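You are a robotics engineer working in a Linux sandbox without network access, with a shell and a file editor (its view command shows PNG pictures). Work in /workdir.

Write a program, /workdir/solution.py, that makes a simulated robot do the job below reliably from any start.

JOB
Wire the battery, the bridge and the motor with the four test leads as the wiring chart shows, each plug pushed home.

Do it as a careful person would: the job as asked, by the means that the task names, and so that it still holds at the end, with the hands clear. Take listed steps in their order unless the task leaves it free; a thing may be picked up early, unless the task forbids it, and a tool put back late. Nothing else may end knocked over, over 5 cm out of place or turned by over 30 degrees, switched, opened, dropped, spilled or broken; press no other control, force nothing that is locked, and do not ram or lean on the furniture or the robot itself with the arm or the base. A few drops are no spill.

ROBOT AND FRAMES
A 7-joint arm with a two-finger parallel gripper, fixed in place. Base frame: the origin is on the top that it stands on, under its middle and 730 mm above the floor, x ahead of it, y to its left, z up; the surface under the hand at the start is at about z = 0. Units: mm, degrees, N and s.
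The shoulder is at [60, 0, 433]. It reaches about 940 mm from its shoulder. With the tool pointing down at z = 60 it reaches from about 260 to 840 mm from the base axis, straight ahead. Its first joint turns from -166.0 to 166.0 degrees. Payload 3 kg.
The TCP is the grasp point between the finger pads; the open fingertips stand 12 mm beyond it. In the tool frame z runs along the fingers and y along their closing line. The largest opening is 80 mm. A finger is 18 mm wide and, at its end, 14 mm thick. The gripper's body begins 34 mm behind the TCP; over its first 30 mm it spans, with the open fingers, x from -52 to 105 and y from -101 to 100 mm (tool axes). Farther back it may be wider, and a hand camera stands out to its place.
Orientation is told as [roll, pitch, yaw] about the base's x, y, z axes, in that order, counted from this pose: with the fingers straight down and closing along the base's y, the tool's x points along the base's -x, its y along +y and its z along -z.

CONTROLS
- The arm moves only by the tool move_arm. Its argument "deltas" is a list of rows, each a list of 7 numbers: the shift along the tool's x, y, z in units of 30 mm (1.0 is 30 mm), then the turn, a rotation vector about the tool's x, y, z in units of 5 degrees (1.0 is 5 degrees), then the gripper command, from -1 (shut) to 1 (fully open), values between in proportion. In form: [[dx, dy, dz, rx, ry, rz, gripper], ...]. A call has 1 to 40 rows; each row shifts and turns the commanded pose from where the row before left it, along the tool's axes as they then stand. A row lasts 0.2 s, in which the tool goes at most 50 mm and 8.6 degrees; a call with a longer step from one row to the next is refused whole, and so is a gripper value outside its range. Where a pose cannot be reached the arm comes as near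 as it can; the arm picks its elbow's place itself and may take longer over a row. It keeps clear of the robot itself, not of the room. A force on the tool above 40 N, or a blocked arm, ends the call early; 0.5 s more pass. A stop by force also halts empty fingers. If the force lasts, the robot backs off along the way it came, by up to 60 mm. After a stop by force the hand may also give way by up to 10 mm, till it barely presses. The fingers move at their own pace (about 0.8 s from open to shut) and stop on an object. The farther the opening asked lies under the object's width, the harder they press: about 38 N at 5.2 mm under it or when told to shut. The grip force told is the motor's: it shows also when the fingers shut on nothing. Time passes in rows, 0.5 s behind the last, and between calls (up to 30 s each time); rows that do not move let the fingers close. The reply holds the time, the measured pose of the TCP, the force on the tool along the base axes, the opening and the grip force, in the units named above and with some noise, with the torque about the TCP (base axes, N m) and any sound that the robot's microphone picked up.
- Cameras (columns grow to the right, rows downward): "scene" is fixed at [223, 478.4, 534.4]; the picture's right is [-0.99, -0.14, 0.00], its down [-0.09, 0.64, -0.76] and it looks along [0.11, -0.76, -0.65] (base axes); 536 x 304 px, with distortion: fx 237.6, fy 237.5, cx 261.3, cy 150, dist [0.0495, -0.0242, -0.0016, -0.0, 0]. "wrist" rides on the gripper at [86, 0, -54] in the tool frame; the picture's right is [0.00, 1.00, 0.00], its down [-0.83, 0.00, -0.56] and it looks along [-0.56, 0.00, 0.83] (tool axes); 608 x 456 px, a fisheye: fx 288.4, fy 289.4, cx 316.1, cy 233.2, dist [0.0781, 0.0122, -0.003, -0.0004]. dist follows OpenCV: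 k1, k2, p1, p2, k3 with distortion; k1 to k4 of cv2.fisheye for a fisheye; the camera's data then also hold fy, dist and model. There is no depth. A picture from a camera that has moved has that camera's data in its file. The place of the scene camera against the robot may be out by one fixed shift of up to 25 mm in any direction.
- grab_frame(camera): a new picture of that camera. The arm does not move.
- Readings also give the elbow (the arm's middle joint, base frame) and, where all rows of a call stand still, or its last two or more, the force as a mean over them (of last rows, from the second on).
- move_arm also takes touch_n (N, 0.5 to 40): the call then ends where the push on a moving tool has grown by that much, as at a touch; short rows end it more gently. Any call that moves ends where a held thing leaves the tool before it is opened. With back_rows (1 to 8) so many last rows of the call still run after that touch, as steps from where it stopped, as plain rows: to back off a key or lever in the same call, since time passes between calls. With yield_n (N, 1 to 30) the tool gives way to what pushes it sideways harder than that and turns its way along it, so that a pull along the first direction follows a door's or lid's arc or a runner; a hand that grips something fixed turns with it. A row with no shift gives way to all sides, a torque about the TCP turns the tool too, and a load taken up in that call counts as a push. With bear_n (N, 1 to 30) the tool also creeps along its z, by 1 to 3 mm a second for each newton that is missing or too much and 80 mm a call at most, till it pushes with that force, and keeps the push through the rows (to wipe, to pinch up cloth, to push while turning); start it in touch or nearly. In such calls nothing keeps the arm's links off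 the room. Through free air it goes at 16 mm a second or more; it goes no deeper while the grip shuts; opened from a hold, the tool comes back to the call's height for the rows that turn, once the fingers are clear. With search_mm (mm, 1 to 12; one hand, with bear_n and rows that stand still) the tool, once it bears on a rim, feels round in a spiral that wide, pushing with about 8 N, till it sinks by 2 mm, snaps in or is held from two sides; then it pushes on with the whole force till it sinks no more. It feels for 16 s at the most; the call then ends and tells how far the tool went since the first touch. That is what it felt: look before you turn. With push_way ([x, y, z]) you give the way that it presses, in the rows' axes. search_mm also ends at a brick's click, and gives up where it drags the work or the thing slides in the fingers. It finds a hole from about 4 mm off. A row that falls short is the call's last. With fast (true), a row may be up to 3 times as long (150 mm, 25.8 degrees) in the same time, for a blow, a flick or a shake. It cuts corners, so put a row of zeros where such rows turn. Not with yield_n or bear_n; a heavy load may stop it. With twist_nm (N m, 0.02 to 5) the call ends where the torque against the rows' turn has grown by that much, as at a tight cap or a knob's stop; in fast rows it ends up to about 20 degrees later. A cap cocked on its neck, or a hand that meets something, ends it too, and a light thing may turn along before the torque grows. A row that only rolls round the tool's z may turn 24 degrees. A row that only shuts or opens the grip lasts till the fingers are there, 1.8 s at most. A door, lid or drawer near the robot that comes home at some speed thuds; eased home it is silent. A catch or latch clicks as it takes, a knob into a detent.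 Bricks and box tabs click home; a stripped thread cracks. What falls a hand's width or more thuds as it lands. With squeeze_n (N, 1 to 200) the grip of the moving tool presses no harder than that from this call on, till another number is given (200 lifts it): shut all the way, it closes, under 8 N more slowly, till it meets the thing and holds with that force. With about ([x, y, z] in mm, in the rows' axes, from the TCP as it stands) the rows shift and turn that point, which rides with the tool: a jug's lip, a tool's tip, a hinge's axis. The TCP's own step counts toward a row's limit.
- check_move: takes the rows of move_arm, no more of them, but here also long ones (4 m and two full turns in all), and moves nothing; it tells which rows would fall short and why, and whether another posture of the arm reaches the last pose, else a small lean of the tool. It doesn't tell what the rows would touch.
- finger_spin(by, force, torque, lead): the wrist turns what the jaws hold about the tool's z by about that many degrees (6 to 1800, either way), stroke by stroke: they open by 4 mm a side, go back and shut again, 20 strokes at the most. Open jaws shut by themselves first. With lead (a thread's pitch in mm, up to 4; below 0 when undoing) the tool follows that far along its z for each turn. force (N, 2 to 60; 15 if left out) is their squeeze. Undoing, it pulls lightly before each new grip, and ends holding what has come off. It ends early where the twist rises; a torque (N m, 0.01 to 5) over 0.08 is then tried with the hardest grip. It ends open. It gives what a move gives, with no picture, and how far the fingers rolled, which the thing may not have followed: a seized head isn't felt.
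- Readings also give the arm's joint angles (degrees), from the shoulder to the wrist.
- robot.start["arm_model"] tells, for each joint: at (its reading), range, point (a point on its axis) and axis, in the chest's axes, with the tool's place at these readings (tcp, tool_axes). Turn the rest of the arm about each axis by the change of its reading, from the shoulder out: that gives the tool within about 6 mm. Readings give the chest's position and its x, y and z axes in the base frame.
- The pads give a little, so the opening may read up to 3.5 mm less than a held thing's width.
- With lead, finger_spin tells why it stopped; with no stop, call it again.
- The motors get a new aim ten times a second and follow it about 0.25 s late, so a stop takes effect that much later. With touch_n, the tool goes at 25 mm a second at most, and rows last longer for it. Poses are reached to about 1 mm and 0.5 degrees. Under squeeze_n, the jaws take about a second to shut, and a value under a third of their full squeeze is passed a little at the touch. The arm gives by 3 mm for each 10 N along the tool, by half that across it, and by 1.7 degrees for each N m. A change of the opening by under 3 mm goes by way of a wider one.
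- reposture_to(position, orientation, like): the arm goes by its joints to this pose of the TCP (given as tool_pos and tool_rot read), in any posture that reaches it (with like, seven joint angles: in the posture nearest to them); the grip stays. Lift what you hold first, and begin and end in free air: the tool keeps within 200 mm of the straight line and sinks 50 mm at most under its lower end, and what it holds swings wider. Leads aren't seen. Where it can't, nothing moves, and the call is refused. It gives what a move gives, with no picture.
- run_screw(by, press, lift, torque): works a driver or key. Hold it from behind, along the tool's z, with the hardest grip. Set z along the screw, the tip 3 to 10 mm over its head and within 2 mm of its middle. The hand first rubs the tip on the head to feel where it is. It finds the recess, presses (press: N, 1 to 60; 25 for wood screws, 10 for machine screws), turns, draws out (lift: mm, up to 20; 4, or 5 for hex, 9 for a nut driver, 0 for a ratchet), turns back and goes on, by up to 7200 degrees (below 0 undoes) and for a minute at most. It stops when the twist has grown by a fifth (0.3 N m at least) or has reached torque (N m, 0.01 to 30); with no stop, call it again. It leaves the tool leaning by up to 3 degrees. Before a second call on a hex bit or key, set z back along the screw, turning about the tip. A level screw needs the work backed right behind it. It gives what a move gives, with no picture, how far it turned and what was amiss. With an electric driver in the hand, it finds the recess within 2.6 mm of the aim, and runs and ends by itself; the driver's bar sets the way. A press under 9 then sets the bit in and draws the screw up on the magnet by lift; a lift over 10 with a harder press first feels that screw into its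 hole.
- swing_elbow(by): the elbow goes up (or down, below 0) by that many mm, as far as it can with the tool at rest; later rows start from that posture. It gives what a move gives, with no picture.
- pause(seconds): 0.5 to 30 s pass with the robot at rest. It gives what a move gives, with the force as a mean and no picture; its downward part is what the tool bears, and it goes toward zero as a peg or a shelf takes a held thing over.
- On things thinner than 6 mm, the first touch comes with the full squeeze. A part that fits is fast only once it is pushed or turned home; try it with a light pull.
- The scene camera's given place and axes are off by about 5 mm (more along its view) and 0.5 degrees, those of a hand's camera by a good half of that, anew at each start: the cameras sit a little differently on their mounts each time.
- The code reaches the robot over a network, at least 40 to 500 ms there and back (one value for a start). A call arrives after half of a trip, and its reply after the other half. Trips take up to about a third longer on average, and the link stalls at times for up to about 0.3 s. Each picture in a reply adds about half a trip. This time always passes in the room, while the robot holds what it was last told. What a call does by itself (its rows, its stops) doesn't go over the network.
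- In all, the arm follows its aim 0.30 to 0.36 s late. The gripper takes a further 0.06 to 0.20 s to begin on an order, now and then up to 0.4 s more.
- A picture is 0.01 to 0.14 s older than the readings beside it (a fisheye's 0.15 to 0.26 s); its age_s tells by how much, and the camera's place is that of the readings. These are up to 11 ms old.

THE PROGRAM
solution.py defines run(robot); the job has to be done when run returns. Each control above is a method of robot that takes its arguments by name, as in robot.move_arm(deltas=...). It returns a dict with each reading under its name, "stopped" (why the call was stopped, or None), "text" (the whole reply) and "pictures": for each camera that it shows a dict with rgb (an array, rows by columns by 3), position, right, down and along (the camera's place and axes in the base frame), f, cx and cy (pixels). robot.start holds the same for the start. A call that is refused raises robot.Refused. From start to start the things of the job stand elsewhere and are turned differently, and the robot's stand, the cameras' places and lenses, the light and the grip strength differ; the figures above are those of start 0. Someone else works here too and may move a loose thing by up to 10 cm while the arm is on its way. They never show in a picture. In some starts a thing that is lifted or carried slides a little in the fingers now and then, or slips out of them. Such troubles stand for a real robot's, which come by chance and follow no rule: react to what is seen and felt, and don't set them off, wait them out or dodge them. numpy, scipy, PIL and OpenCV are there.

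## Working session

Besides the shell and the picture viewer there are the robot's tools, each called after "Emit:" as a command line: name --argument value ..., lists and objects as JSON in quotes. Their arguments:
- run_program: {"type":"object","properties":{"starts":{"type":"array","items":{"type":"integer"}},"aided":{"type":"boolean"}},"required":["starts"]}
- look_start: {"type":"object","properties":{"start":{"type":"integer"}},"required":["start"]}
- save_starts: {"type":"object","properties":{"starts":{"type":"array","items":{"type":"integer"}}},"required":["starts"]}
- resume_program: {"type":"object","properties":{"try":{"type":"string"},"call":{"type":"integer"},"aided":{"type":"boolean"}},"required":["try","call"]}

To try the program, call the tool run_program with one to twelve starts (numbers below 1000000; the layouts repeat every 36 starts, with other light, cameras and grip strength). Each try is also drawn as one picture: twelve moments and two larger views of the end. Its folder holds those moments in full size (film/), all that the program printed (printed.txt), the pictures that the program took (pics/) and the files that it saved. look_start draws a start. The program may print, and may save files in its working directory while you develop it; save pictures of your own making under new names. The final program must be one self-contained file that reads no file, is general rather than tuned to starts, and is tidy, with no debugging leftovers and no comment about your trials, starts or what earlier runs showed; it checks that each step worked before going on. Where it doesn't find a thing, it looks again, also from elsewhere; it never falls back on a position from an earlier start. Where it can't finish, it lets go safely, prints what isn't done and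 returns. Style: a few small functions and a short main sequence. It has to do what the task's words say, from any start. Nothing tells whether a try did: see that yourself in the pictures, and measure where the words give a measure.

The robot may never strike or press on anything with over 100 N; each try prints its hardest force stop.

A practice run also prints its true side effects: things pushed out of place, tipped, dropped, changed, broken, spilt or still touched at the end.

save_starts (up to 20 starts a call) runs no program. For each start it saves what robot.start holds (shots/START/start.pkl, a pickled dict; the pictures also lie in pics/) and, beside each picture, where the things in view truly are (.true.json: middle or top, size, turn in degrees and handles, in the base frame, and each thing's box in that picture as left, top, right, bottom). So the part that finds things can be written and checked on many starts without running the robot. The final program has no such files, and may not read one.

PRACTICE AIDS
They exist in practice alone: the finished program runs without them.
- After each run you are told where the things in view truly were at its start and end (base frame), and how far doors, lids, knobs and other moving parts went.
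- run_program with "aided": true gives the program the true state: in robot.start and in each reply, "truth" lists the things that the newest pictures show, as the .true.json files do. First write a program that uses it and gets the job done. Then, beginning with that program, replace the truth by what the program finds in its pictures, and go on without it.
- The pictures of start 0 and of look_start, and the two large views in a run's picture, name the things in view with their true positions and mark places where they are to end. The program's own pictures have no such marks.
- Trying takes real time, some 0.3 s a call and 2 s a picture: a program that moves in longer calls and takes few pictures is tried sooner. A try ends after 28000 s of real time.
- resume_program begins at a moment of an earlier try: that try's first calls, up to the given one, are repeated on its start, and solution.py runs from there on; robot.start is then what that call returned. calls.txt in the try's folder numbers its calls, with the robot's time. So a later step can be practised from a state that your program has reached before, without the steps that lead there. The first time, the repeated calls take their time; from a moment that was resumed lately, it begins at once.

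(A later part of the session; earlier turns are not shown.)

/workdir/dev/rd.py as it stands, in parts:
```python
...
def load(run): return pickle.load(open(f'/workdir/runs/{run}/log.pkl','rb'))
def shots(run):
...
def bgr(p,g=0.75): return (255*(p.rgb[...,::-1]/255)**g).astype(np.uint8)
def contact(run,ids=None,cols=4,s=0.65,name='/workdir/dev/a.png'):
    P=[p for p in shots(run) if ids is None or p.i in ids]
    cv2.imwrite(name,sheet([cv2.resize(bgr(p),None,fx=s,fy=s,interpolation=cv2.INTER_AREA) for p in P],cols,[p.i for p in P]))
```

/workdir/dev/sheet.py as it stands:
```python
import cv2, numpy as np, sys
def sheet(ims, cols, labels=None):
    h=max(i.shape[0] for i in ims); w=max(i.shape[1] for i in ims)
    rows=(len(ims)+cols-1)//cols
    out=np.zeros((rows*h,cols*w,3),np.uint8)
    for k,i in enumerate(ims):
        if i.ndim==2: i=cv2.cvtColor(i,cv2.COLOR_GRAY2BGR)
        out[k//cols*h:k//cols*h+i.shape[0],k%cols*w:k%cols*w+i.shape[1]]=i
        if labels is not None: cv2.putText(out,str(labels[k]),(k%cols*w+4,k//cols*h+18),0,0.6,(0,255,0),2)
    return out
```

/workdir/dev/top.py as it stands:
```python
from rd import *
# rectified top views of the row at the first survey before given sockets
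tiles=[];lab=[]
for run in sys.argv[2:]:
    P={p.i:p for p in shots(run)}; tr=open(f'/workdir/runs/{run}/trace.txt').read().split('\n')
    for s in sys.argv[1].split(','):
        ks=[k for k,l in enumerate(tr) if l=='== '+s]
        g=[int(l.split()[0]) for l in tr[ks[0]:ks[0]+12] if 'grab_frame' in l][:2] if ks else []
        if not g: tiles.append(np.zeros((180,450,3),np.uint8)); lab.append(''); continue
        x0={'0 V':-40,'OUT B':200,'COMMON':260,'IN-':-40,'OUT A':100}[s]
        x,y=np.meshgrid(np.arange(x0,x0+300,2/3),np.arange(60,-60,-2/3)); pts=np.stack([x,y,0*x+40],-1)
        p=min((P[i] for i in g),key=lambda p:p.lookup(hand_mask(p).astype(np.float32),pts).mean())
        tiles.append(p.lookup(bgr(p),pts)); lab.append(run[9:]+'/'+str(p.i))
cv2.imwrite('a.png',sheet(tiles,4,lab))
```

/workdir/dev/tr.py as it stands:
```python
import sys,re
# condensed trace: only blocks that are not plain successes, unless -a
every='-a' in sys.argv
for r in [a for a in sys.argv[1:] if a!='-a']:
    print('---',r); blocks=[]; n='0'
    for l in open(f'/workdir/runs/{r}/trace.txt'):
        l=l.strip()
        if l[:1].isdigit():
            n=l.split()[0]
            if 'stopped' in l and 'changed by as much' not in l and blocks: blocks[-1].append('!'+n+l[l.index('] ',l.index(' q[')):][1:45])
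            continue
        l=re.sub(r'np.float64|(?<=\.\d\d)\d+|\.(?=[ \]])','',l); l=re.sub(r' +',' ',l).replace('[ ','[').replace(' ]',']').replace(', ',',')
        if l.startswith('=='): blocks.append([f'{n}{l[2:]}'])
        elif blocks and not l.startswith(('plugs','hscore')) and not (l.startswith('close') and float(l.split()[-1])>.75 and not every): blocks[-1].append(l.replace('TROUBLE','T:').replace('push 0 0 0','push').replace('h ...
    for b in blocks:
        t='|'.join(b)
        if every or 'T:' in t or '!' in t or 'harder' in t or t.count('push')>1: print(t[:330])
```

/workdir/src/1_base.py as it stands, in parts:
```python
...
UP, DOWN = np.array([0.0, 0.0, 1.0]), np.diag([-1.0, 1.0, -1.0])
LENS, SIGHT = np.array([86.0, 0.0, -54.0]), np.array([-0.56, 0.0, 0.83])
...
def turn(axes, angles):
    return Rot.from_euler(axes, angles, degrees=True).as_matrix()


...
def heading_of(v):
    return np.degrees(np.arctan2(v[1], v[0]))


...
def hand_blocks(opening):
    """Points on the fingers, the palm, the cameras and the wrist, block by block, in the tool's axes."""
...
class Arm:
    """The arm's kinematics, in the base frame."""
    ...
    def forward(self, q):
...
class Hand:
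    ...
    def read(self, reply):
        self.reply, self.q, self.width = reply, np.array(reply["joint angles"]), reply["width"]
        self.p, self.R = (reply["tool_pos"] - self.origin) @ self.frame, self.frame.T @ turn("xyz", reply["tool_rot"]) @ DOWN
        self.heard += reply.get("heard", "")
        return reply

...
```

```bash
cd /workdir/dev; sed -i "s/ or 'harder' in t or t.count('push')>1: print(t\[:330\])/ or 'harder' in t or 'rescue' in t or 'wide' in t or t.count('push')>2: print(t[:420])/" tr.py; python tr.py $(ls ../runs | grep ^020)
```

```text
--- 020_start14
12 IN+|pick [106 -178 6] 39 24 0 7.6|lay out -92 -40|reposture_to REFUSED it found no way there; nothing moved|brush -1.2|push -2 0 0 13.3 13.3|push -5 1.2 0 14.0 14.0|push 2 0 0 15.3 15.3|push -5 4.2 0 14.1 14.1|brush -1.3|push 7.4 1.2 snap|h IN+ [0.2] 0.0
69 +12 V|pick [167 -279 6] -94 0 0 2.8|brush -2.3|push -2 0 0 12.8 12.8|push -5 1.2 0 13.8 13.8|push 2 0 0 14.8 14.8|push -5 4.2 0 14.0 14.0|brush -2.5|push 7.5 1.1 snap|h +12 V [-0.8] 0.1
157 0 V|pick [119 -301 6] -95 0 0 3.4|brush -1.6|push -2 0 0 13.4 13.4|push -5 1.2 0 13.9 13.9|push 2 0 0 14.0 14.0|push -5 4.2 0 14.1 14.1|brush -1.5|push 7.8 1.2 snap|h 0 V [0.2] -0.0
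--- 020_start17
106 IN-|pick [122 -360 6] -65 0 0 3.9|T: something is in the fingers' way
222 SLOW|pick [184 -298 6] -97 0 0 3.1|close [-0.5 0.7 0] 0 0.73|brush -0.4|push -2 0 0 14.6 14.6|push -5 1.2 0 14.1 14.1|push 2 0 0 8.0 1.3 snap|h SLOW [0] -0.2
295 COMMON|pick [229 -297 6] -105 0 0 2.8|brush -1.1 stopped|push -2 0 0 14.6 14.6|push -5 1.2 0 13.9 13.9|push 2 0 0 8.1 1.4 snap|h COMMON [-0.2] -0.1
--- 020_start24
282 COMMON|pick [235 -308 6] -108 0 -3 3.6|brush -0.8|push -2 0 0 13.6 13.6|push -5 1.2 0 13.9 13.9|push 2 0 0 8.3 1.4 snap|h COMMON [-0.4] -0.4
--- 020_start25
12 IN+|pick [238 -206 6] -21 0 0 4.0|lay out -100 -50|brush -1.4|push -2 0 0 13.3 13.3|push -5 1.2 0 13.7 13.7|push 2 0 0 15.0 15.0|push -5 4.2 0 13.8 13.8|brush -1.5|push 9.7 0.8 snap|h IN+ [-0.3] 0.0
205 SLOW|pick [209 -292 6] -108 0 0 2.8|brush -1.3|push -2 0 0 13.3 13.3|push -5 1.2 0 13.9 13.9|push 2 0 0 13.8 13.8|push -5 4.2 0 14.1 14.1|brush -1.4|push 7.9 0.7 snap|h SLOW [-0.1] 0.1
--- 020_start26
--- 020_start31
51 +12 V|pick [59 -299 6] -99 0 0 2.8|brush -0.8|push -2 0 0 13.5 13.5|push -5 1.2 0 13.8 13.8|push 2 0 0 7.9 1.3 snap|h +12 V [0.4] -0.1
127 0 V|pick [171 -301 6] -93 0 0 3.0|brush -0.5|push -2 0 0 13.6 13.6|push -5 1.2 0 14.2 14.2|push 2 0 0 13.6 13.6|push -5 4.2 0 14.5 14.5|brush -0.2|push 7.3 0.8 snap|h 0 V [0.1] -0.1
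--- 020_start33
47 +12 V|pick [114 -307 6] -88 0 0 3.1|brush -1.3|push -2 0 0 13.2 13.2|push -5 1.2 0 13.7 13.7|push 2 0 0 7.5 1.0 snap|h +12 V [-1.2] -0.5
189 SLOW|pick [163 -296 6] -100 -12 0 4.8|brush -0.7|push -2 0 0 13.1 13.1|push -5 1.2 0 13.6 13.6|push 2 0 0 7.9 1.3 snap|h SLOW [-1] -1.1
279 COMMON|pick [222 -307 6] -94 0 -3 3.9|brush -0.6|push -2 0 0 15.0 15.0|push -5 1.2 0 14.8 14.8|push 2 0 0 15.0 15.0|push -5 4.2 0 8.5 1.8 snap|harder 3.7 snap|h COMMON [-1.2] -1.1
--- 020_start35
123 0 V|pick [143 -306 6] -92 0 0 2.9|brush -0.3|push -2 0 0 13.6 13.6|push -5 1.2 0 13.9 13.9|push 2 0 0 8.3 1.5 snap|h 0 V [-0.5] -0.7
329 IN+|h IN+ [-9 -9 -9 -9 -9] -0.7|T: high|brush 1.2|push -2 0 0 13.5 13.5|push -5 1.2 0 13.8 13.8|push 2 0 0 7.8 0.9 snap
--- 020_start5
48 +12 V|pick [117 -314 6] -86 -12 0 4.1|brush -3.1|push -2 0 0 13.4 13.4|push -5 1.2 0 13.7 13.7|push 2 0 0 7.4 0.8 snap|h +12 V [-0.4] -0.1
--- 020_start6
51 +12 V|pick [73 -306 6] -97 0 0 2.8|brush -1.8|push -2 0 0 14.3 14.3|push -5 1.2 0 14.0 14.0|push 2 0 0 7.2 1.2 snap|h +12 V [0] -0.1
128 0 V|pick [140 -301 6] -104 0 0 3.1|brush -1.3|push -2 0 0 14.0 14.0|push -5 1.2 0 14.2 14.2|push 2 0 0 7.4 1.6 snap|harder 1.1 snap|h 0 V [-0.5] -0.1
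--- 020_start7
20 IN+|pick [62 -211 6] 1 -24 0 5.3|T: something is in the fingers' way
70 IN+|pick [96 -361 6] -56 -12 0 4.9|T: something is in the fingers' way
82 IN+|pick [101 -223 6] 50 24 -3 6.9|T: something is in the fingers' way
94 IN+|pick [96 -361 6] -57 -24 0 7.2|T: something is in the fingers' way
146 IN+|pick [101 -382 6] -94 0 0 3.9|T: something is in the fingers' way
157 +12 V|pick [206 -330 6] -27 -12 0 5.2|lay out -68 -40|brush -0.6|push -2 0 0 13.5 13.5|push -5 1.2 0 14.1 14.1|push 2 0 0 13.9 13.9|push -5 4.2 0 14.0 14.0|brush -0.3|push 7.2 0.7 snap|h +12 V [0.8] 0.0
247 0 V|pick [185 -311 6] -84 0 0 3.0|brush 0.1|push -2 0 0 13.7 13.7|push -5 1.2 0 14.0 14.0|push 2 0 0 13.7 13.7|push -5 4.2 0 14.0 14.0|brush 0.3|push 7.7 0.5 snap|h 0 V [-0.5] 0.0
299 OUT A|pick [380 -205 6] -146 24 0 4.7|lay out -100 -50|brush -0.6|push -2 0 0 14.7 14.7|push -5 1.2 0 14.0 14.0|push 2 0 0 7.5 1.4 snap|h OUT A [-0.5] -0.1
341 SLOW|pick [201 -303 6] -102 0 0 2.8|brush 0.0|push -2 0 0 14.1 14.1|push -5 1.2 0 14.1 14.1|push 2 0 0 8.6 1.3 snap|h SLOW [-0.5] -0.2
417 COMMON|pick [219 -312 6] -93 0 0 3.6|brush -0.8|push -2 0 0 14.1 14.1|push -5 1.2 0 14.0 14.0|push 2 0 0 8.2 1.4 snap|h COMMON [-0.5] -0.5
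455 IN+|pick [118 -261 6] -60 -12 0 5.2|brush -0.4|push -2 0 0 14.2 14.2|push -5 1.2 0 13.8 13.8|push 2 0 0 8.4 1.4 snap|h IN+ [-0.5] -0.5
--- 020_start8
51 +12 V|pick [95 -317 6] -94 0 0 2.6|brush -0.8|push -2 0 0 14.3 14.3|push -5 1.2 0 14.0 14.0|push 2 0 0 14.1 14.1|push -5 4.2 0 14.0 14.0|brush -0.9|push 7.8 1.0 snap|h +12 V [-0.1] -0.1
140 0 V|pick [141 -308 6] -107 0 0 2.8|brush -0.8|push -2 0 0 13.4 13.4|push -5 1.2 0 13.8 13.8|push 2 0 0 8.1 1.5 snap|h 0 V [0.4] -0.1
180 OUT A|pick [319 -223 6] -143 0 0 2.5|lay out -100 -50|brush -1.6|push -2 0 0 13.7 13.7|push -5 1.2 0 13.8 13.8|push 2 0 0 14.0 14.0|push -5 4.2 0 13.8 13.8|brush -1.6|push 7.7 0.8 snap|h OUT A [-0.5] 0.0
283 OUT B|pick [349 -226 6] -136 0 0 2.8|lay out -100 -50|brush -1.7|push -2 0 0 8.1 2.9|harder 1.1 snap|h OUT B [2.8 3.3 3 3.3 2.5] -0.1|T: high|lay out -100 -40|brush -2.9|push -2 0 0 13.3 13.3|push -5 1.2 0 9.5 3.0|harder 2.1 snap|h OUT B [2.8 3 2.8 3 2.8] -0.1|T: high|lay out -100 -60|brush -2.6|push -2 0 0 14.6 14.6|push -5 1.2 0 13.7 13.7|push 2 0 0 8.3 3.2|harder 1.5 snap|h OUT B [3 3.3 3 3 3.5] -0.1|T: high|l
509 OUT B|pick [314 -297 6] -133 0 0 3.4|lay out -100 -50|brush -2.6|push -2 0 0 12.7 3.4 snap|harder 1.3 snap|h OUT B [3 3.3 3 3 3] -0.1|T: high|lay out -100 -50|brush -2.7|push -2 0 0 7.4 3.1 snap|harder 0.4 snap
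582 COMMON|pick [211 -233 6] 166 0 0 3.8|brush -4.9 stopped|push -2 0 0 13.1 13.1|push -5 1.2 0 12.9 12.9|push 2 0 0 13.1 13.1|push -5 4.2 0 11.8 3.5|harder -1.0 snap|real 2464.57
```

```bash
cd /workdir/dev; grep -h -B3 "fingers' way" ../runs/020_start7/trace.txt ../runs/020_start17/trace.txt | cut -c1-260; grep -n 'grab_frame' ../runs/020_start8/trace.txt | awk -F: '{split($2,a," "); if(a[1]>283 && a[1]<380) printf "%s ", a[1]}'; grep -h 'height IN+' -B16 ../runs/020_start35/trace.txt | grep 'grab\|height' | cut -c1-60
```

```text
28 grab_frame {'camera': 'wrist'} taken
close [1.8 0.7 0. ] 0 0.86
29 49.8 move5  [51.3,309.9,90.7] [-0.2,44.8,-158.3] F[0.4,0.1,0.4] w29.9/0 q[107,25,0,155,-95,45,0]  {'out of reach, approached as far as the arm can': "row 2 (row 2: the arm would meet the robot's body; short by 13.0 mm and 0.0 degrees)"}
TROUBLE something is in the fingers' way
--
79 grab_frame {'camera': 'wrist'} taken
close [0.8 1.5 0. ] 2 0.82
80 149.3 move5  [178.1,253.2,90.8] [0.0,45.0,157.3] F[0.1,1.9,-0.6] w26.2/0 q[83,25,-1,155,-76,45,0]  {'out of reach, approached as far as the arm can': "row 2 (row 2: the arm would meet the robot's body; short by 13.0 mm and 0.0 degrees)"}
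TROUBLE something is in the fingers' way
--
91 grab_frame {'camera': 'wrist'} taken
close [0.9 0.7 0. ] -1 0.93
92 169.5 move5  [123.1,330.2,57.6] [0.0,45.2,-61.1] F[-0.1,0.1,0.8] w30.2/0 q[62,32,4,153,132,47,-8]  {'out of reach, approached as far as the arm can': "row 4 (row 4: the arm would meet the robot's body; short by 5.0 mm and 0.0 degrees)"}
TROUBLE something is in the fingers' way
--
103 grab_frame {'camera': 'wrist'} taken
close [0.4 1.5 0. ] 1 0.81
104 189.6 move5  [183.0,258.1,90.8] [-0.1,45.3,144.4] F[0.6,-0.2,0.2] w30.2/0 q[78,26,2,152,-63,47,-2]  {'out of reach, approached as far as the arm can': "row 2 (row 2: the arm would meet the robot's body; short by 14.0 mm and 0.0 degrees)"}
TROUBLE something is in the fingers' way
--
154 grab_frame {'camera': 'wrist'} taken
close [1.3 1.2 0. ] 1 0.81
155 289.4 move5  [206.4,253.4,86.1] [0.0,44.8,131.0] F[-0.7,-0.1,0.6] w21.9/0 q[76,28,-2,149,-53,46,-4]  {'out of reach, approached as far as the arm can': "row 2 (row 2: the arm would meet the robot's body; short by 9.0 mm and 0.0 degrees)"}
TROUBLE something is in the fingers' way
--
115 grab_frame {'camera': 'wrist'} taken
close [-2.1  0.2  0. ] 1 0.82
116 237.2 move5  [196.4,273.0,91.0] [-0.3,44.9,159.7] F[-0.5,0.1,-0.3] w22.0/0 q[81,26,-2,153,-79,44,-2]  {'out of reach, approached as far as the arm can': "row 2 (row 2: the arm would meet the robot's body; short by 14.0 mm and 0.0 degrees)"}
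TROUBLE something is in the fingers' way
285 287 291 295 305 309 321 323 325 327 329 346 350 366 368 370 372 374 43 grab_frame {'camera': 'wrist'} taken
47 grab_frame {'camera': 'wrist'} taken
54 grab_frame {'camera': 'wrist'} taken
height IN+ [-0.7] 0.0
333 grab_frame {'camera': 'wrist'} taken
335 grab_frame {'camera': 'wrist'} taken
337 grab_frame {'camera': 'wrist'} taken
339 grab_frame {'camera': 'wrist'} taken
341 grab_frame {'camera': 'wrist'} taken
height IN+ [-9. -9. -9. -9. -9.] -0.7
373 grab_frame {'camera': 'wrist'} taken
height IN+ [-0.2] -0.7
```

```bash
cd /workdir/dev; python -c "
from rd import *
P=[p for p in shots('020_start8') if p.i in (285,305,309,321,350)]+[p for p in shots('020_start35') if p.i in (333,)]
cv2.imwrite('a.png',sheet([cv2.resize(bgr(p,.6)[60:400,90:540],None,fx=1.1,fy=1.1) for p in P],3,[p.i for p in P]))
for run in ('020_start7','020_start17'):
  log=load(run)
  for i,(n,k,r) in enumerate(log):
    s=[v for a,v in r.items() if 'out of reach' in a]
    if s: print(run,i,np.round(np.hypot(*r['tool_pos'][:2])),r['joint angles'],r['elbow'],s[0][:90])
"; grep -c "robot's body" ../runs/020*/trace.txt | grep -v ':0'
```

```text
020_start7 29 314.0 [107.0, 25.3, 0.2, 154.7, -94.8, 44.9, 0.2] [-1.5, 199.8, 680.0] row 2 (row 2: the arm would meet the robot's body; short by 13.0 mm and 0.0 degrees)
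020_start7 80 310.0 [82.7, 25.2, -0.7, 155.2, -75.5, 44.6, 0.4] [89.1, 207.7, 684.1] row 2 (row 2: the arm would meet the robot's body; short by 13.0 mm and 0.0 degrees)
020_start7 92 352.0 [62.0, 32.5, 3.7, 153.0, 131.6, 47.0, -7.6] [166.8, 216.6, 652.8] row 4 (row 4: the arm would meet the robot's body; short by 5.0 mm and 0.0 degrees)
020_start7 104 316.0 [78.1, 26.3, 2.0, 151.8, -63.4, 46.9, -1.7] [98.5, 209.6, 678.0] row 2 (row 2: the arm would meet the robot's body; short by 14.0 mm and 0.0 degrees)
020_start7 155 327.0 [76.4, 27.9, -1.8, 149.0, -53.2, 45.9, -4.2] [116.9, 216.2, 673.8] row 2 (row 2: the arm would meet the robot's body; short by 9.0 mm and 0.0 degrees)
020_start17 116 336.0 [80.9, 25.9, -1.5, 152.8, -79.1, 44.5, -1.8] [95.7, 207.9, 682.6] row 2 (row 2: the arm would meet the robot's body; short by 14.0 mm and 0.0 degrees)
020_start17 315 848.0 [65.2, 90.6, 10.9, 29.2, 41.2, 52.2, -95.2] [175.8, 292.5, 348.3] row 5 (row 5: the arm is stretched; short by 4.0 mm and 0.0 degrees)
../runs/020_start17/trace.txt:1
../runs/020_start7/trace.txt:5
```

View /workdir/dev/a.png

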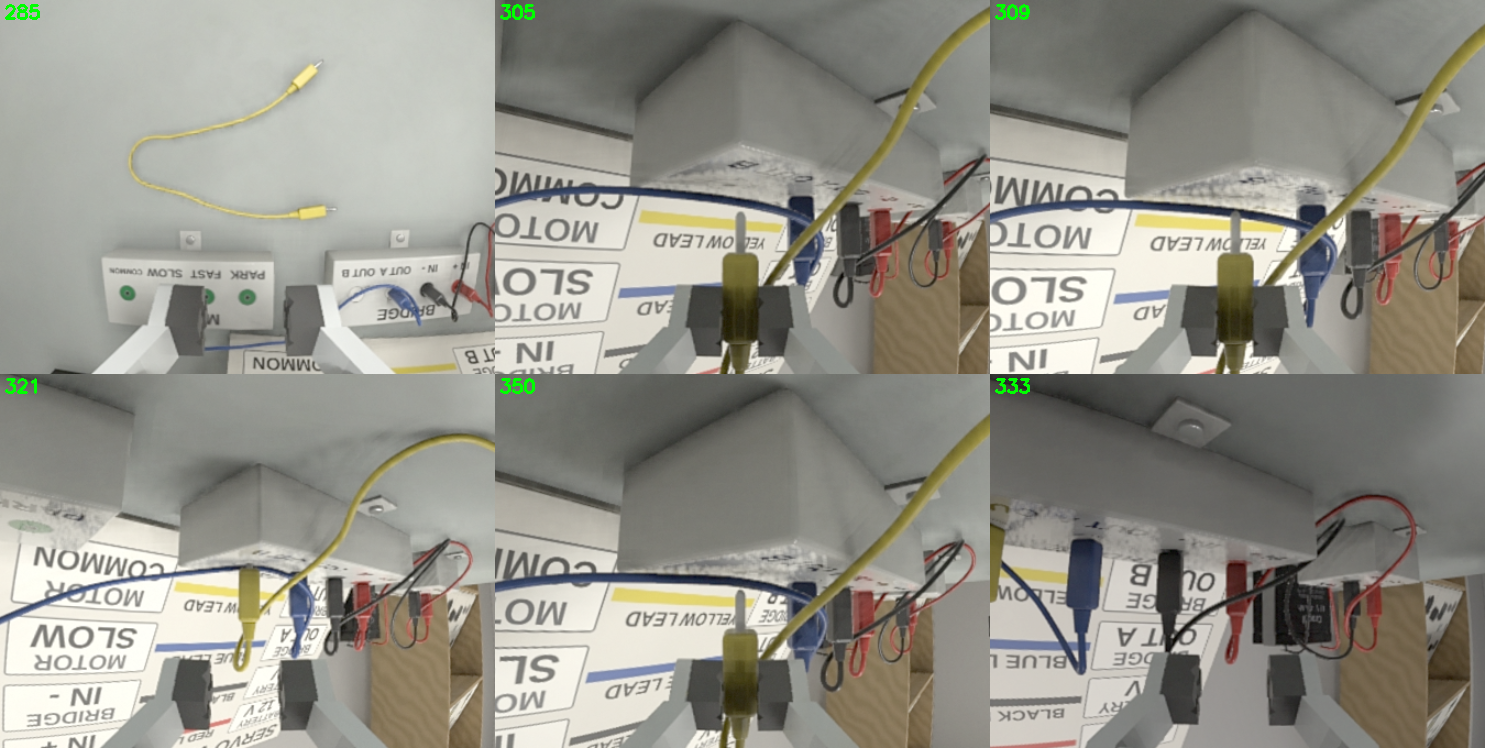

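```bash
cd /workdir/dev; cat > top2.py <<'E'
from rd import *
# the held plug's view just before the first poke at given sockets
tiles=[];lab=[]
for s in sys.argv[1].split(','):
  for run in sys.argv[2:]:
    P={p.i:p for p in shots(run)}; tr=open(f'/workdir/runs/{run}/trace.txt').read().split('\n')
    ks=[k for k,l in enumerate(tr) if l=='== '+s]; k=next(k for k in range(ks[0],len(tr)) if tr[k].startswith('brush'))
    i=next(int(l.split()[0]) for l in tr[k::-1] if 'grab_frame' in l)
    tiles.append(cv2.resize(bgr(P[i],.6)[120:340,120:520],None,fx=.95,fy=.95)); lab.append(run[9:]+s)
cv2.imwrite('a.png',sheet(tiles,4,lab))
E
python top.py 'OUT B,0 V' $(ls ../runs | grep ^020); cp a.png b.png; python top2.py 'OUT B,0 V' $(ls ../runs | grep ^020); grep -n WIRING -A2 v15/1_base.py | head -5
```

```text
20:WIRING = {"IN+": "red", "+12 V": "red", "IN-": "black", "0 V": "black",
21-          "OUT A": "blue", "SLOW": "blue", "OUT B": "yellow", "COMMON": "yellow"}
22-COLOURS = ["red", "black", "blue", "yellow"]
```

View /workdir/dev/b.png

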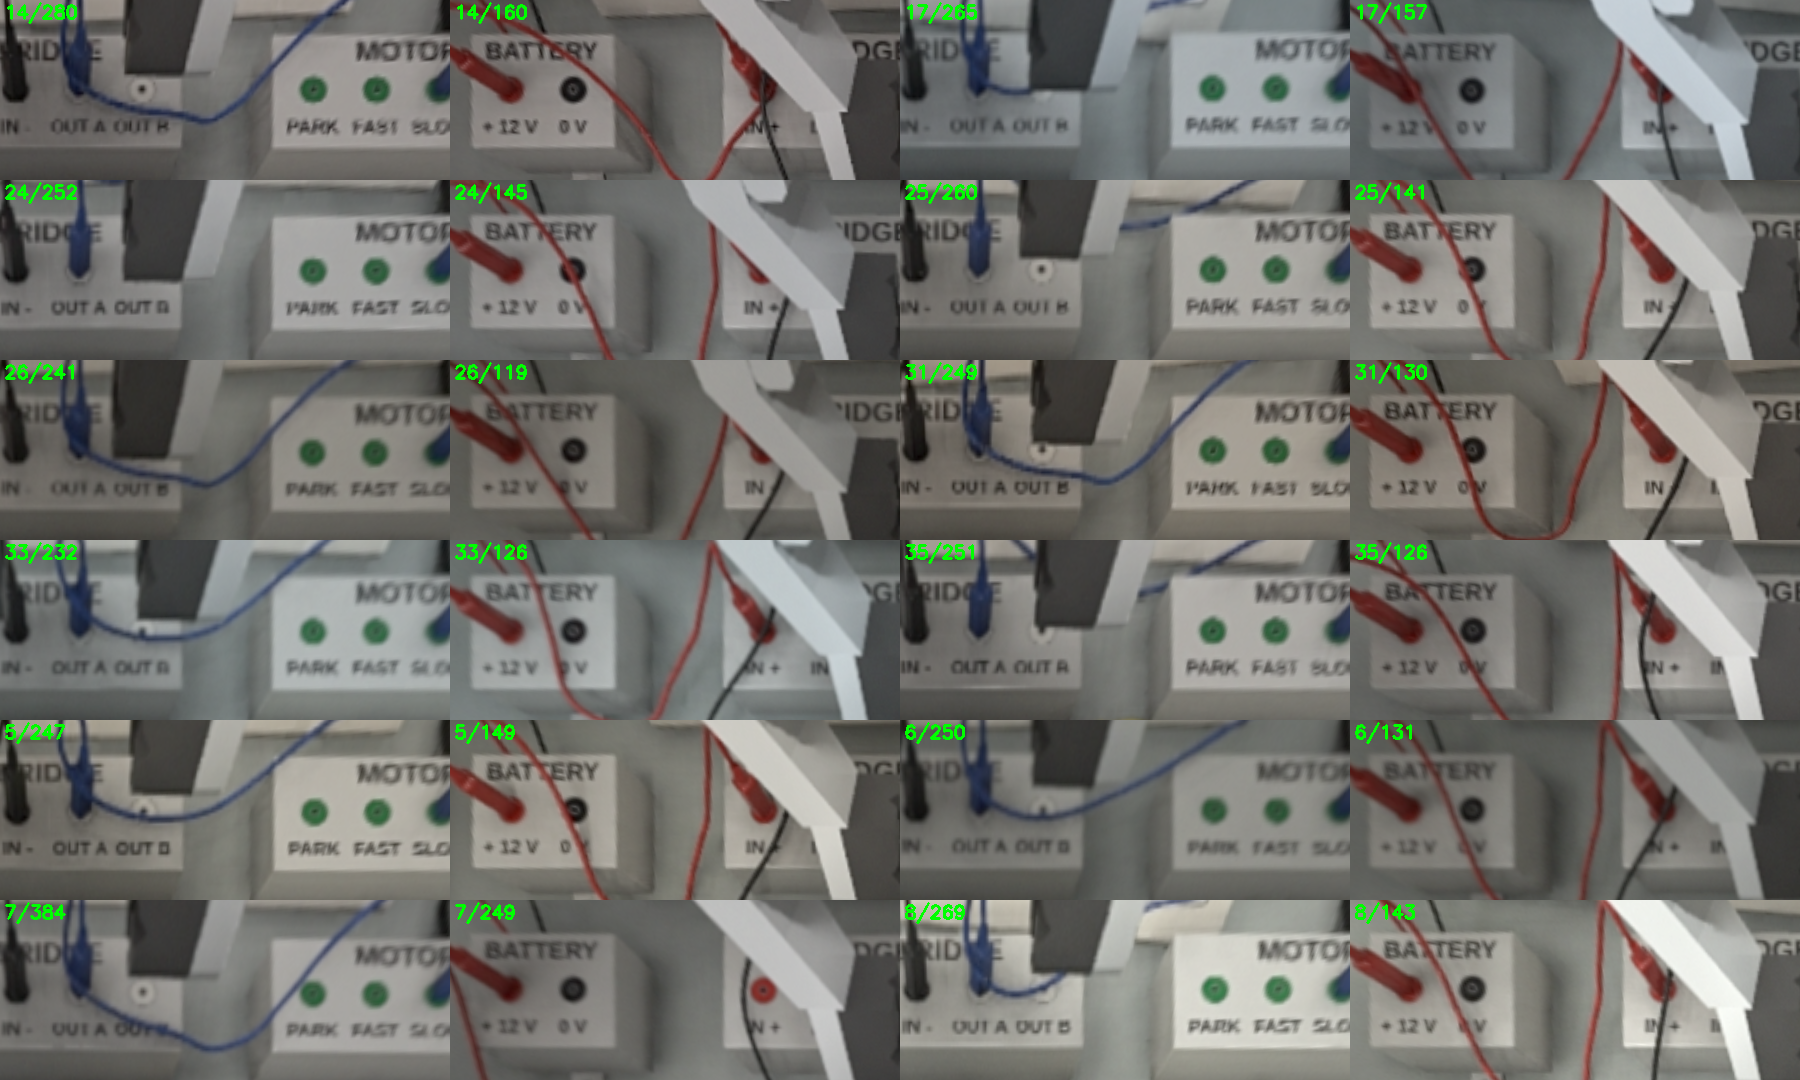

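View /workdir/dev/a.png

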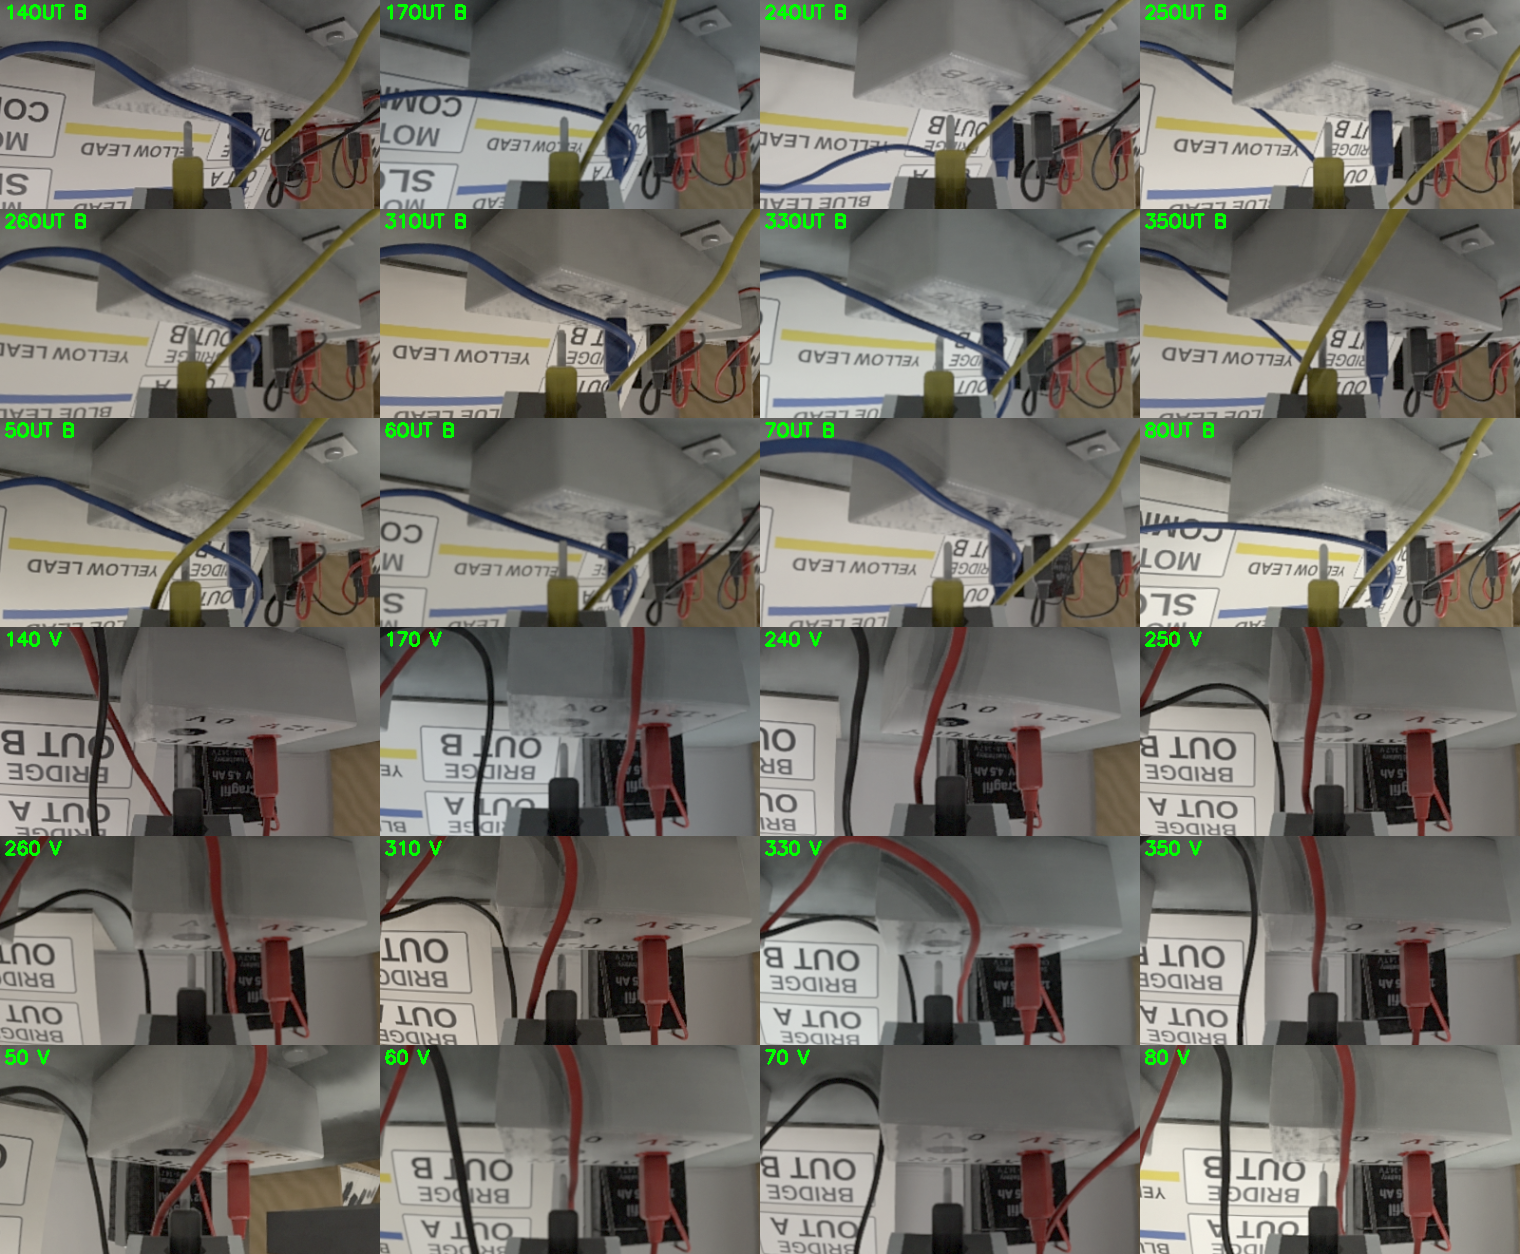

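```bash
cd /workdir/dev; python tr.py 020_start6 020_start17 -a | grep 'OUT B' | cut -c1-250; python tr.py 020_start35 -a | grep 'IN-' | cut -c1-250
cat > body.py <<'E'
from rd import *
np.set_printoptions(suppress=True,linewidth=200,precision=0)
rows=[]
for run in sys.argv[1:]:
    log=load(run); arm=Arm(log[0][2])
    for i,(n,k,r) in enumerate(log):
        if 'tool_pos' not in r or n=='start': continue
        bad=any('out of reach' in a and "body" in v for a,v in r.items())
        R=turn('xyz',r['tool_rot'])@DOWN; B=hand_blocks(r['width']); 
        d=[np.hypot(*(r['tool_pos']+b@R.T)[:,:2].T).min() for b in B[6:]]
        pts=arm.forward(np.array([r['joint angles']]))[2][0]
        rows.append((round(min(d[3:4])),bad,run[:3]+'_'+run[9:],i,n[:4],np.array(d),np.hypot(*pts[[5,6],:2].T),pts[5,2].round(),r['joint angles'][3],r['tool_pos'][2]))
rows.sort(key=lambda r:r[0])
for r in [r for r in rows if r[1]]: print(*r)
print()
for r in [r for r in rows if not r[1] and r[-1]<110][:22]: print(*r)
E
python body.py $(ls ../runs | grep -E '^0(15|16|17|20)')
```

```text
245 OUT B|pick [277 -132 6] 151 0 0 3.4|close [-0.2 0 0] 1 0.95|lay out -100 -50|brush 0.3|push -2 0 0 14.7 14.7|push -5 1.2 0 7.6 0.7 snap|h OUT B [0.2] -0.2
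341 OUT B|h OUT B [0.7] -0.2
260 OUT B|pick [349 -129 6] 168 -12 0 3.4|close [-0.2 0 0] 1 0.94|lay out -100 -50|brush -1.8|push -2 0 0 7.8 0.8 snap|h OUT B [-0.1] -0.1
361 OUT B|h OUT B [0.4] -0.2
87 IN-|pick [133 -84 6] 25 -24 0 5.0|close [-0.7 1.2 0] 0 0.78|lay out -100 -50|brush -0.5|push -2 0 0 7.2 0.7 snap|h IN- [-0.7] -0.7
378 IN-|h IN- [0.8 0.3] -0.7
220 True 020_7 29 move [184. 261. 302. 220. 208. 158.] [280. 284.] 299.0 154.7 90.7
226 True 020_7 92 move [219. 285. 342. 226. 207. 157.] [314. 310.] 265.0 153.0 57.6
254 True 020_7 80 move [201. 285. 296. 254. 242. 195.] [303. 302.] 299.0 155.2 90.8
271 True 020_7 104 move [216. 304. 302. 271. 264. 230.] [325. 324.] 299.0 151.8 90.8
275 True 020_17 116 move [223. 307. 323. 275. 263. 213.] [320. 324.] 299.0 152.8 91.0
289 True 020_7 155 move [230. 324. 308. 289. 288. 262.] [345. 346.] 295.0 149.0 86.1

198 False 020_14 19 repo [186. 254. 310. 198. 184. 134.] [288. 279.] 309.0 165.7 101.9
199 False 020_14 20 move [186. 254. 310. 199. 184. 134.] [288. 279.] 309.0 165.7 101.9
205 False 020_14 22 move [207. 269. 330. 205. 183. 133.] [313. 295.] 245.0 155.8 41.2
206 False 020_14 23 move [208. 270. 332. 206. 184. 134.] [317. 296.] 220.0 152.4 16.1
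206 False 020_14 24 move [208. 270. 332. 206. 184. 134.] [317. 296.] 220.0 152.4 16.0
216 False 015_19 449 move [247. 338. 273. 216. 163. 116.] [313. 322.] 307.0 158.3 98.6
216 False 015_19 450 move [247. 338. 273. 216. 163. 116.] [313. 322.] 307.0 158.3 98.6
216 False 015_19 469 move [247. 337. 272. 216. 163. 116.] [311. 321.] 308.0 158.6 99.1
216 False 015_19 511 move [246. 337. 273. 216. 164. 117.] [313. 322.] 306.0 158.2 97.7
216 False 015_19 512 move [246. 337. 273. 216. 164. 117.] [312. 321.] 307.0 158.3 97.8
217 False 015_19 407 move [248. 338. 272. 217. 163. 116.] [312. 321.] 307.0 158.4 98.7
217 False 015_19 418 move [247. 338. 274. 217. 165. 117.] [313. 322.] 307.0 158.2 98.3
217 False 015_19 419 move [247. 338. 274. 217. 165. 117.] [313. 322.] 307.0 158.2 98.3
217 False 015_19 438 move [247. 338. 273. 217. 164. 116.] [312. 322.] 308.0 158.5 98.9
217 False 015_19 480 move [247. 338. 273. 217. 165. 118.] [313. 322.] 306.0 158.1 97.7
217 False 015_19 481 move [247. 338. 273. 217. 165. 118.] [313. 322.] 307.0 158.1 97.7
217 False 015_19 500 move [248. 339. 273. 217. 163. 116.] [312. 322.] 307.0 158.4 98.1
217 False 015_19 531 move [248. 339. 273. 217. 164. 117.] [312. 322.] 307.0 158.4 98.4
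220 False 020_31 18 repo [254. 299. 374. 220. 161. 116.] [318. 326.] 310.0 158.8 101.7
220 False 020_31 19 move [254. 299. 374. 220. 161. 116.] [319. 327.] 310.0 158.7 101.7
220 False 020_7 26 repo [181. 259. 299. 220. 208. 158.] [275. 282.] 310.0 156.1 101.7
220 False 020_7 27 move [181. 259. 299. 220. 208. 158.] [275. 282.] 310.0 156.1 101.7
```

```bash
cd /workdir/dev; cat > body2.py <<'E'
from rd import *
np.set_printoptions(suppress=True,linewidth=200,precision=0)
rows=[]
for run in sys.argv[1:]:
    log=load(run); arm=Arm(log[0][2])
    for i,(n,k,r) in enumerate(log):
        if 'tool_pos' not in r or n=='start': continue
        bad=any('out of reach' in a and "body" in v for a,v in r.items())
        R=turn('xyz',r['tool_rot'])@DOWN; B=hand_blocks(r['width']); P=np.concatenate([r['tool_pos']+b@R.T for b in B]); P=P[P[:,2]<120]
        if bad or (len(P) and r['tool_pos'][2]<60 and n=='move_arm' and 'touch_n' in k):
            j=np.hypot(*P[:,:2].T).argmin(); cam=r['tool_pos']+R@LENS
            rows.append((np.hypot(*P[j,:2]).round(),bad,run[:3]+'_'+run[9:],i,P[j],np.array(r['tool_pos']),np.array(r['joint angles'])))
rows.sort(key=lambda r:r[0])
for r in [r for r in rows if r[1]]: print(*r)
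print()
for r in [r for r in rows if not r[1]][:16]: print(*r)
E
python body2.py $(ls ../runs | grep -E '^0(15|16|17|20)'); cat > c.py <<'E'
from rd import *
import glob
f=sorted(glob.glob('/workdir/runs/020_start7/film/*')); print(f[:3])
im=[cv2.imread(a) for a in f[:4]]; print(im[0].shape)
cv2.imwrite('a.png',sheet([cv2.resize(a,(700,int(700*a.shape[0]/a.shape[1]))) for a in im],2,[0,1,2,3]))
E
python c.py
```

```text
198.0 True 020_7 29 [ 36. 195. 113.] [ 51. 310.  91.] [107.  25.   0. 155. -95.  45.   0.]
202.0 True 020_7 80 [ 87. 182. 113.] [178. 253.  91.] [ 83.  25.  -1. 155. -76.  45.   0.]
217.0 True 020_7 104 [105. 190. 115.] [183. 258.  91.] [ 78.  26.   2. 152. -63.  47.  -2.]
219.0 True 020_7 92 [ 77. 204. 111.] [123. 330.  58.] [ 62.  32.   4. 153. 132.  47.  -8.]
225.0 True 020_17 116 [109. 197. 113.] [196. 273.  91.] [ 81.  26.  -2. 153. -79.  44.  -2.]
232.0 True 020_7 155 [120. 199. 119.] [206. 253.  86.] [ 76.  28.  -2. 149. -53.  46.  -4.]

145.0 False 020_14 23 [144. -12. 115.] [326. 102.  16.] [-13.  43.  11. 152. 130.  46. -24.]
178.0 False 016_21 237 [156. -87. 114.] [ 254. -278.   16.] [ -37.   42.   -4.  148. -134.   49.   12.]
185.0 False 016_28 111 [-40. 181. 115.] [ 96. 346.  16.] [ 101.   42.   -2.  142. -105.   44.    6.]
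188.0 False 015_28 172 [-39. 184. 115.] [ 98. 348.  16.] [ 100.   42.   -2.  142. -105.   45.    5.]
189.0 False 020_5 122 [188.  10. 115.] [400. -22.  16.] [  14.   42.   -4.  148. -138.   50.   12.]
191.0 False 020_31 22 [125. 144. 102.] [373. 169.  16.] [  43.   42.   -2.  146. -137.   49.    9.]
192.0 False 017_34 131 [ 122. -148.  115.] [ 114. -363.   16.] [ -63.   42.   -6.  143. -130.   45.    9.]
195.0 False 020_24 22 [166. 103. 102.] [413.  65.  16.] [  26.   42.   -4.  146. -141.   49.   10.]
197.0 False 015_13 317 [197.   6. 114.] [ 377. -110.   16.] [  -0.   42.   -4.  147. -128.   48.   12.]
198.0 False 020_24 113 [196.  23. 114.] [346. 177.  16.] [ 12.  42.   4. 147. 127.  47. -12.]
204.0 False 015_34 100 [ 103. -176.  115.] [ 120. -390.   17.] [ -65.   42.   -6.  141. -137.   45.    7.]
204.0 False 017_34 80 [  53. -197.   58.] [  37. -297.   16.] [-74.  42.  -4. 144. -77.  41.   6.]
205.0 False 015_21 141 [ 154. -136.   69.] [ 186. -266.   15.] [ -40.   42.   -5.  148. -110.   44.   15.]
209.0 False 020_33 22 [202. -51. 115.] [ 356. -201.   16.] [ -17.   42.   -4.  145. -131.   47.   10.]
210.0 False 015_0 22 [125. 168. 115.] [339. 186.  16.] [  53.   42.   -4.  144. -110.   44.    9.]
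213.0 False 015_13 41 [211. -32. 114.] [ 276. -236.   16.] [ -25.   42.   -6.  147. -116.   45.   13.]
['/workdir/runs/020_start7/film/00_0s.png', '/workdir/runs/020_start7/film/01_37s.png', '/workdir/runs/020_start7/film/02_69s.png']
(400, 640, 3)
```

View /workdir/dev/a.png

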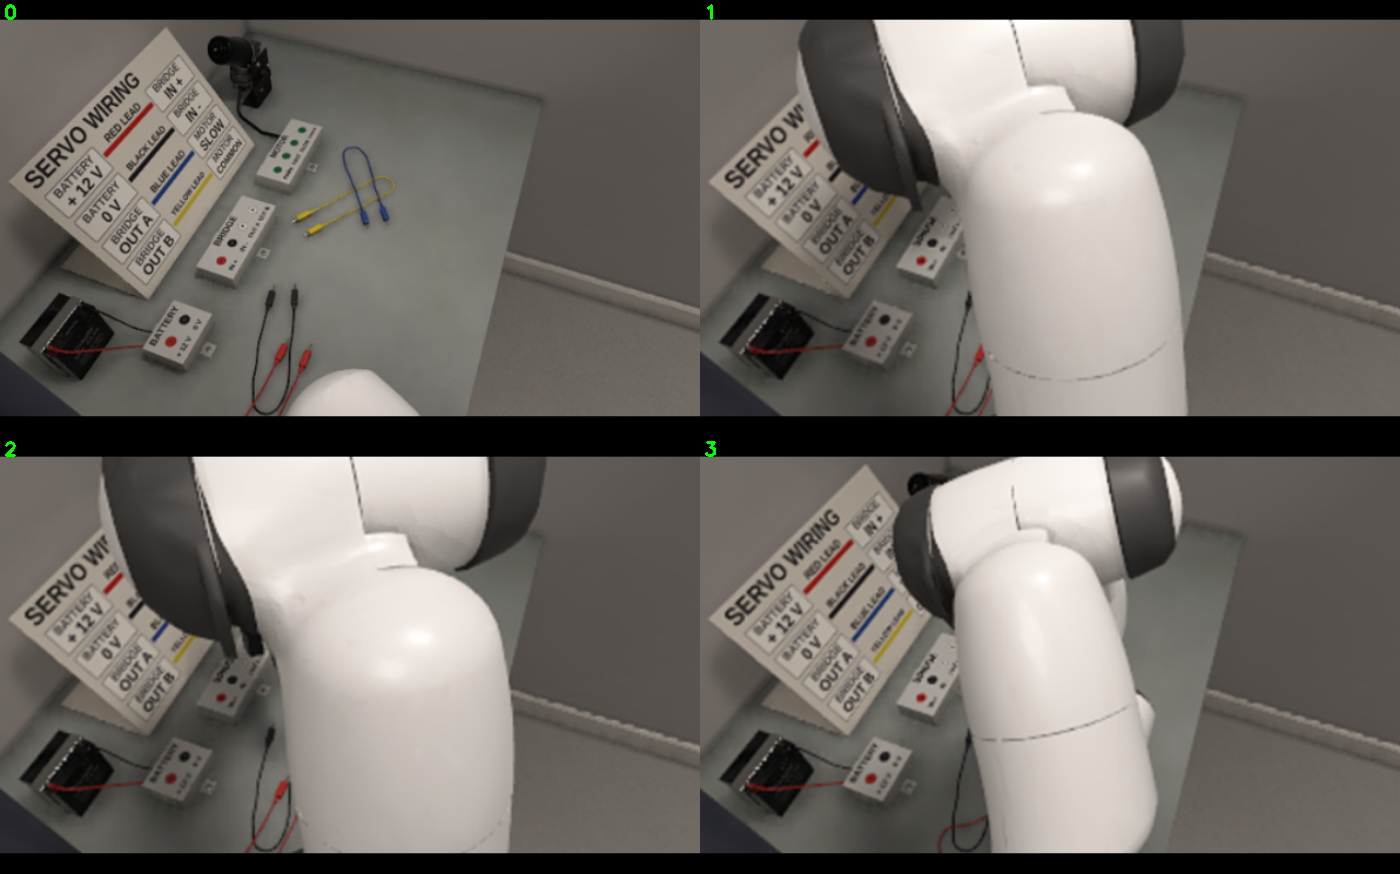

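```bash
cd /workdir/dev; python -c "
from rd import *
P=shots('020_start7'); print([p.i for p in P][:14]); k=[k for n,k,r in load('020_start7') if 'sockets' in k][0]; print(k['origin'],heading_of(k['frame'][:,0]),-k['origin']@k['frame'])
contact('020_start7',[p.i for p in P[:7]]+[28,79],3,0.8)
log=load('020_start7'); print(log[0][2]['text'][:1500]); print(log[29][2]['text'])"; sed -n '/^pick \[ 62/,+9p' ../runs/020_start7/trace.txt | cut -c1-200
```

```text
[11, 13, 15, 18, 20, 22, 24, 28, 34, 36, 40, 44, 53, 55]
[-114.69383275  426.79361884    0.        ] 45.13498385000827 [-221.58931596 -382.3684655     0.        ]
clock: 0.0
tool_pos: [-276.3, 487.1, 318.4]
tool_rot: [0.1, 0.0, 0.1]
wrist_force: [0.1, 0.3, 0.2]
ft_torque: [0.0, -0.01, 0.01]
width: 80.2
gripper_force: 0.2
joint angles: [10.9, -44.9, 103.8, 113.1, 49.5, 64.3, 93.1]
elbow: [-189.7, 32.9, 644.2]
chest position: [-0.2, 0.0, 432.9]
chest axes: [[1.0, 0.0002, 0.0], [-0.0002, 1.0, 0.0], [0.0, 0.0, 1.0]]
clock: 49.8
tool_pos: [51.3, 309.9, 90.7]
tool_rot: [-0.2, 44.8, -158.3]
wrist_force: [0.4, 0.1, 0.4]
ft_torque: [0.0, 0.02, -0.01]
width: 29.9
gripper_force: 0.1
joint angles: [107.0, 25.3, 0.2, 154.7, -94.8, 44.9, 0.2]
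elbow: [-1.5, 199.8, 680.0]
out of reach, approached as far as the arm can: row 2 (row 2: the arm would meet the robot's body; short by 13.0 mm and 0.0 degrees)
joints allow a turn about the tool's z of: [0.0, -100.0]
chest position: [-0.2, 0.0, 432.9]
chest axes: [[1.0, 0.0, 0.0], [0.0, 1.0, 0.0], [0.0, 0.0, 1.0]]
```

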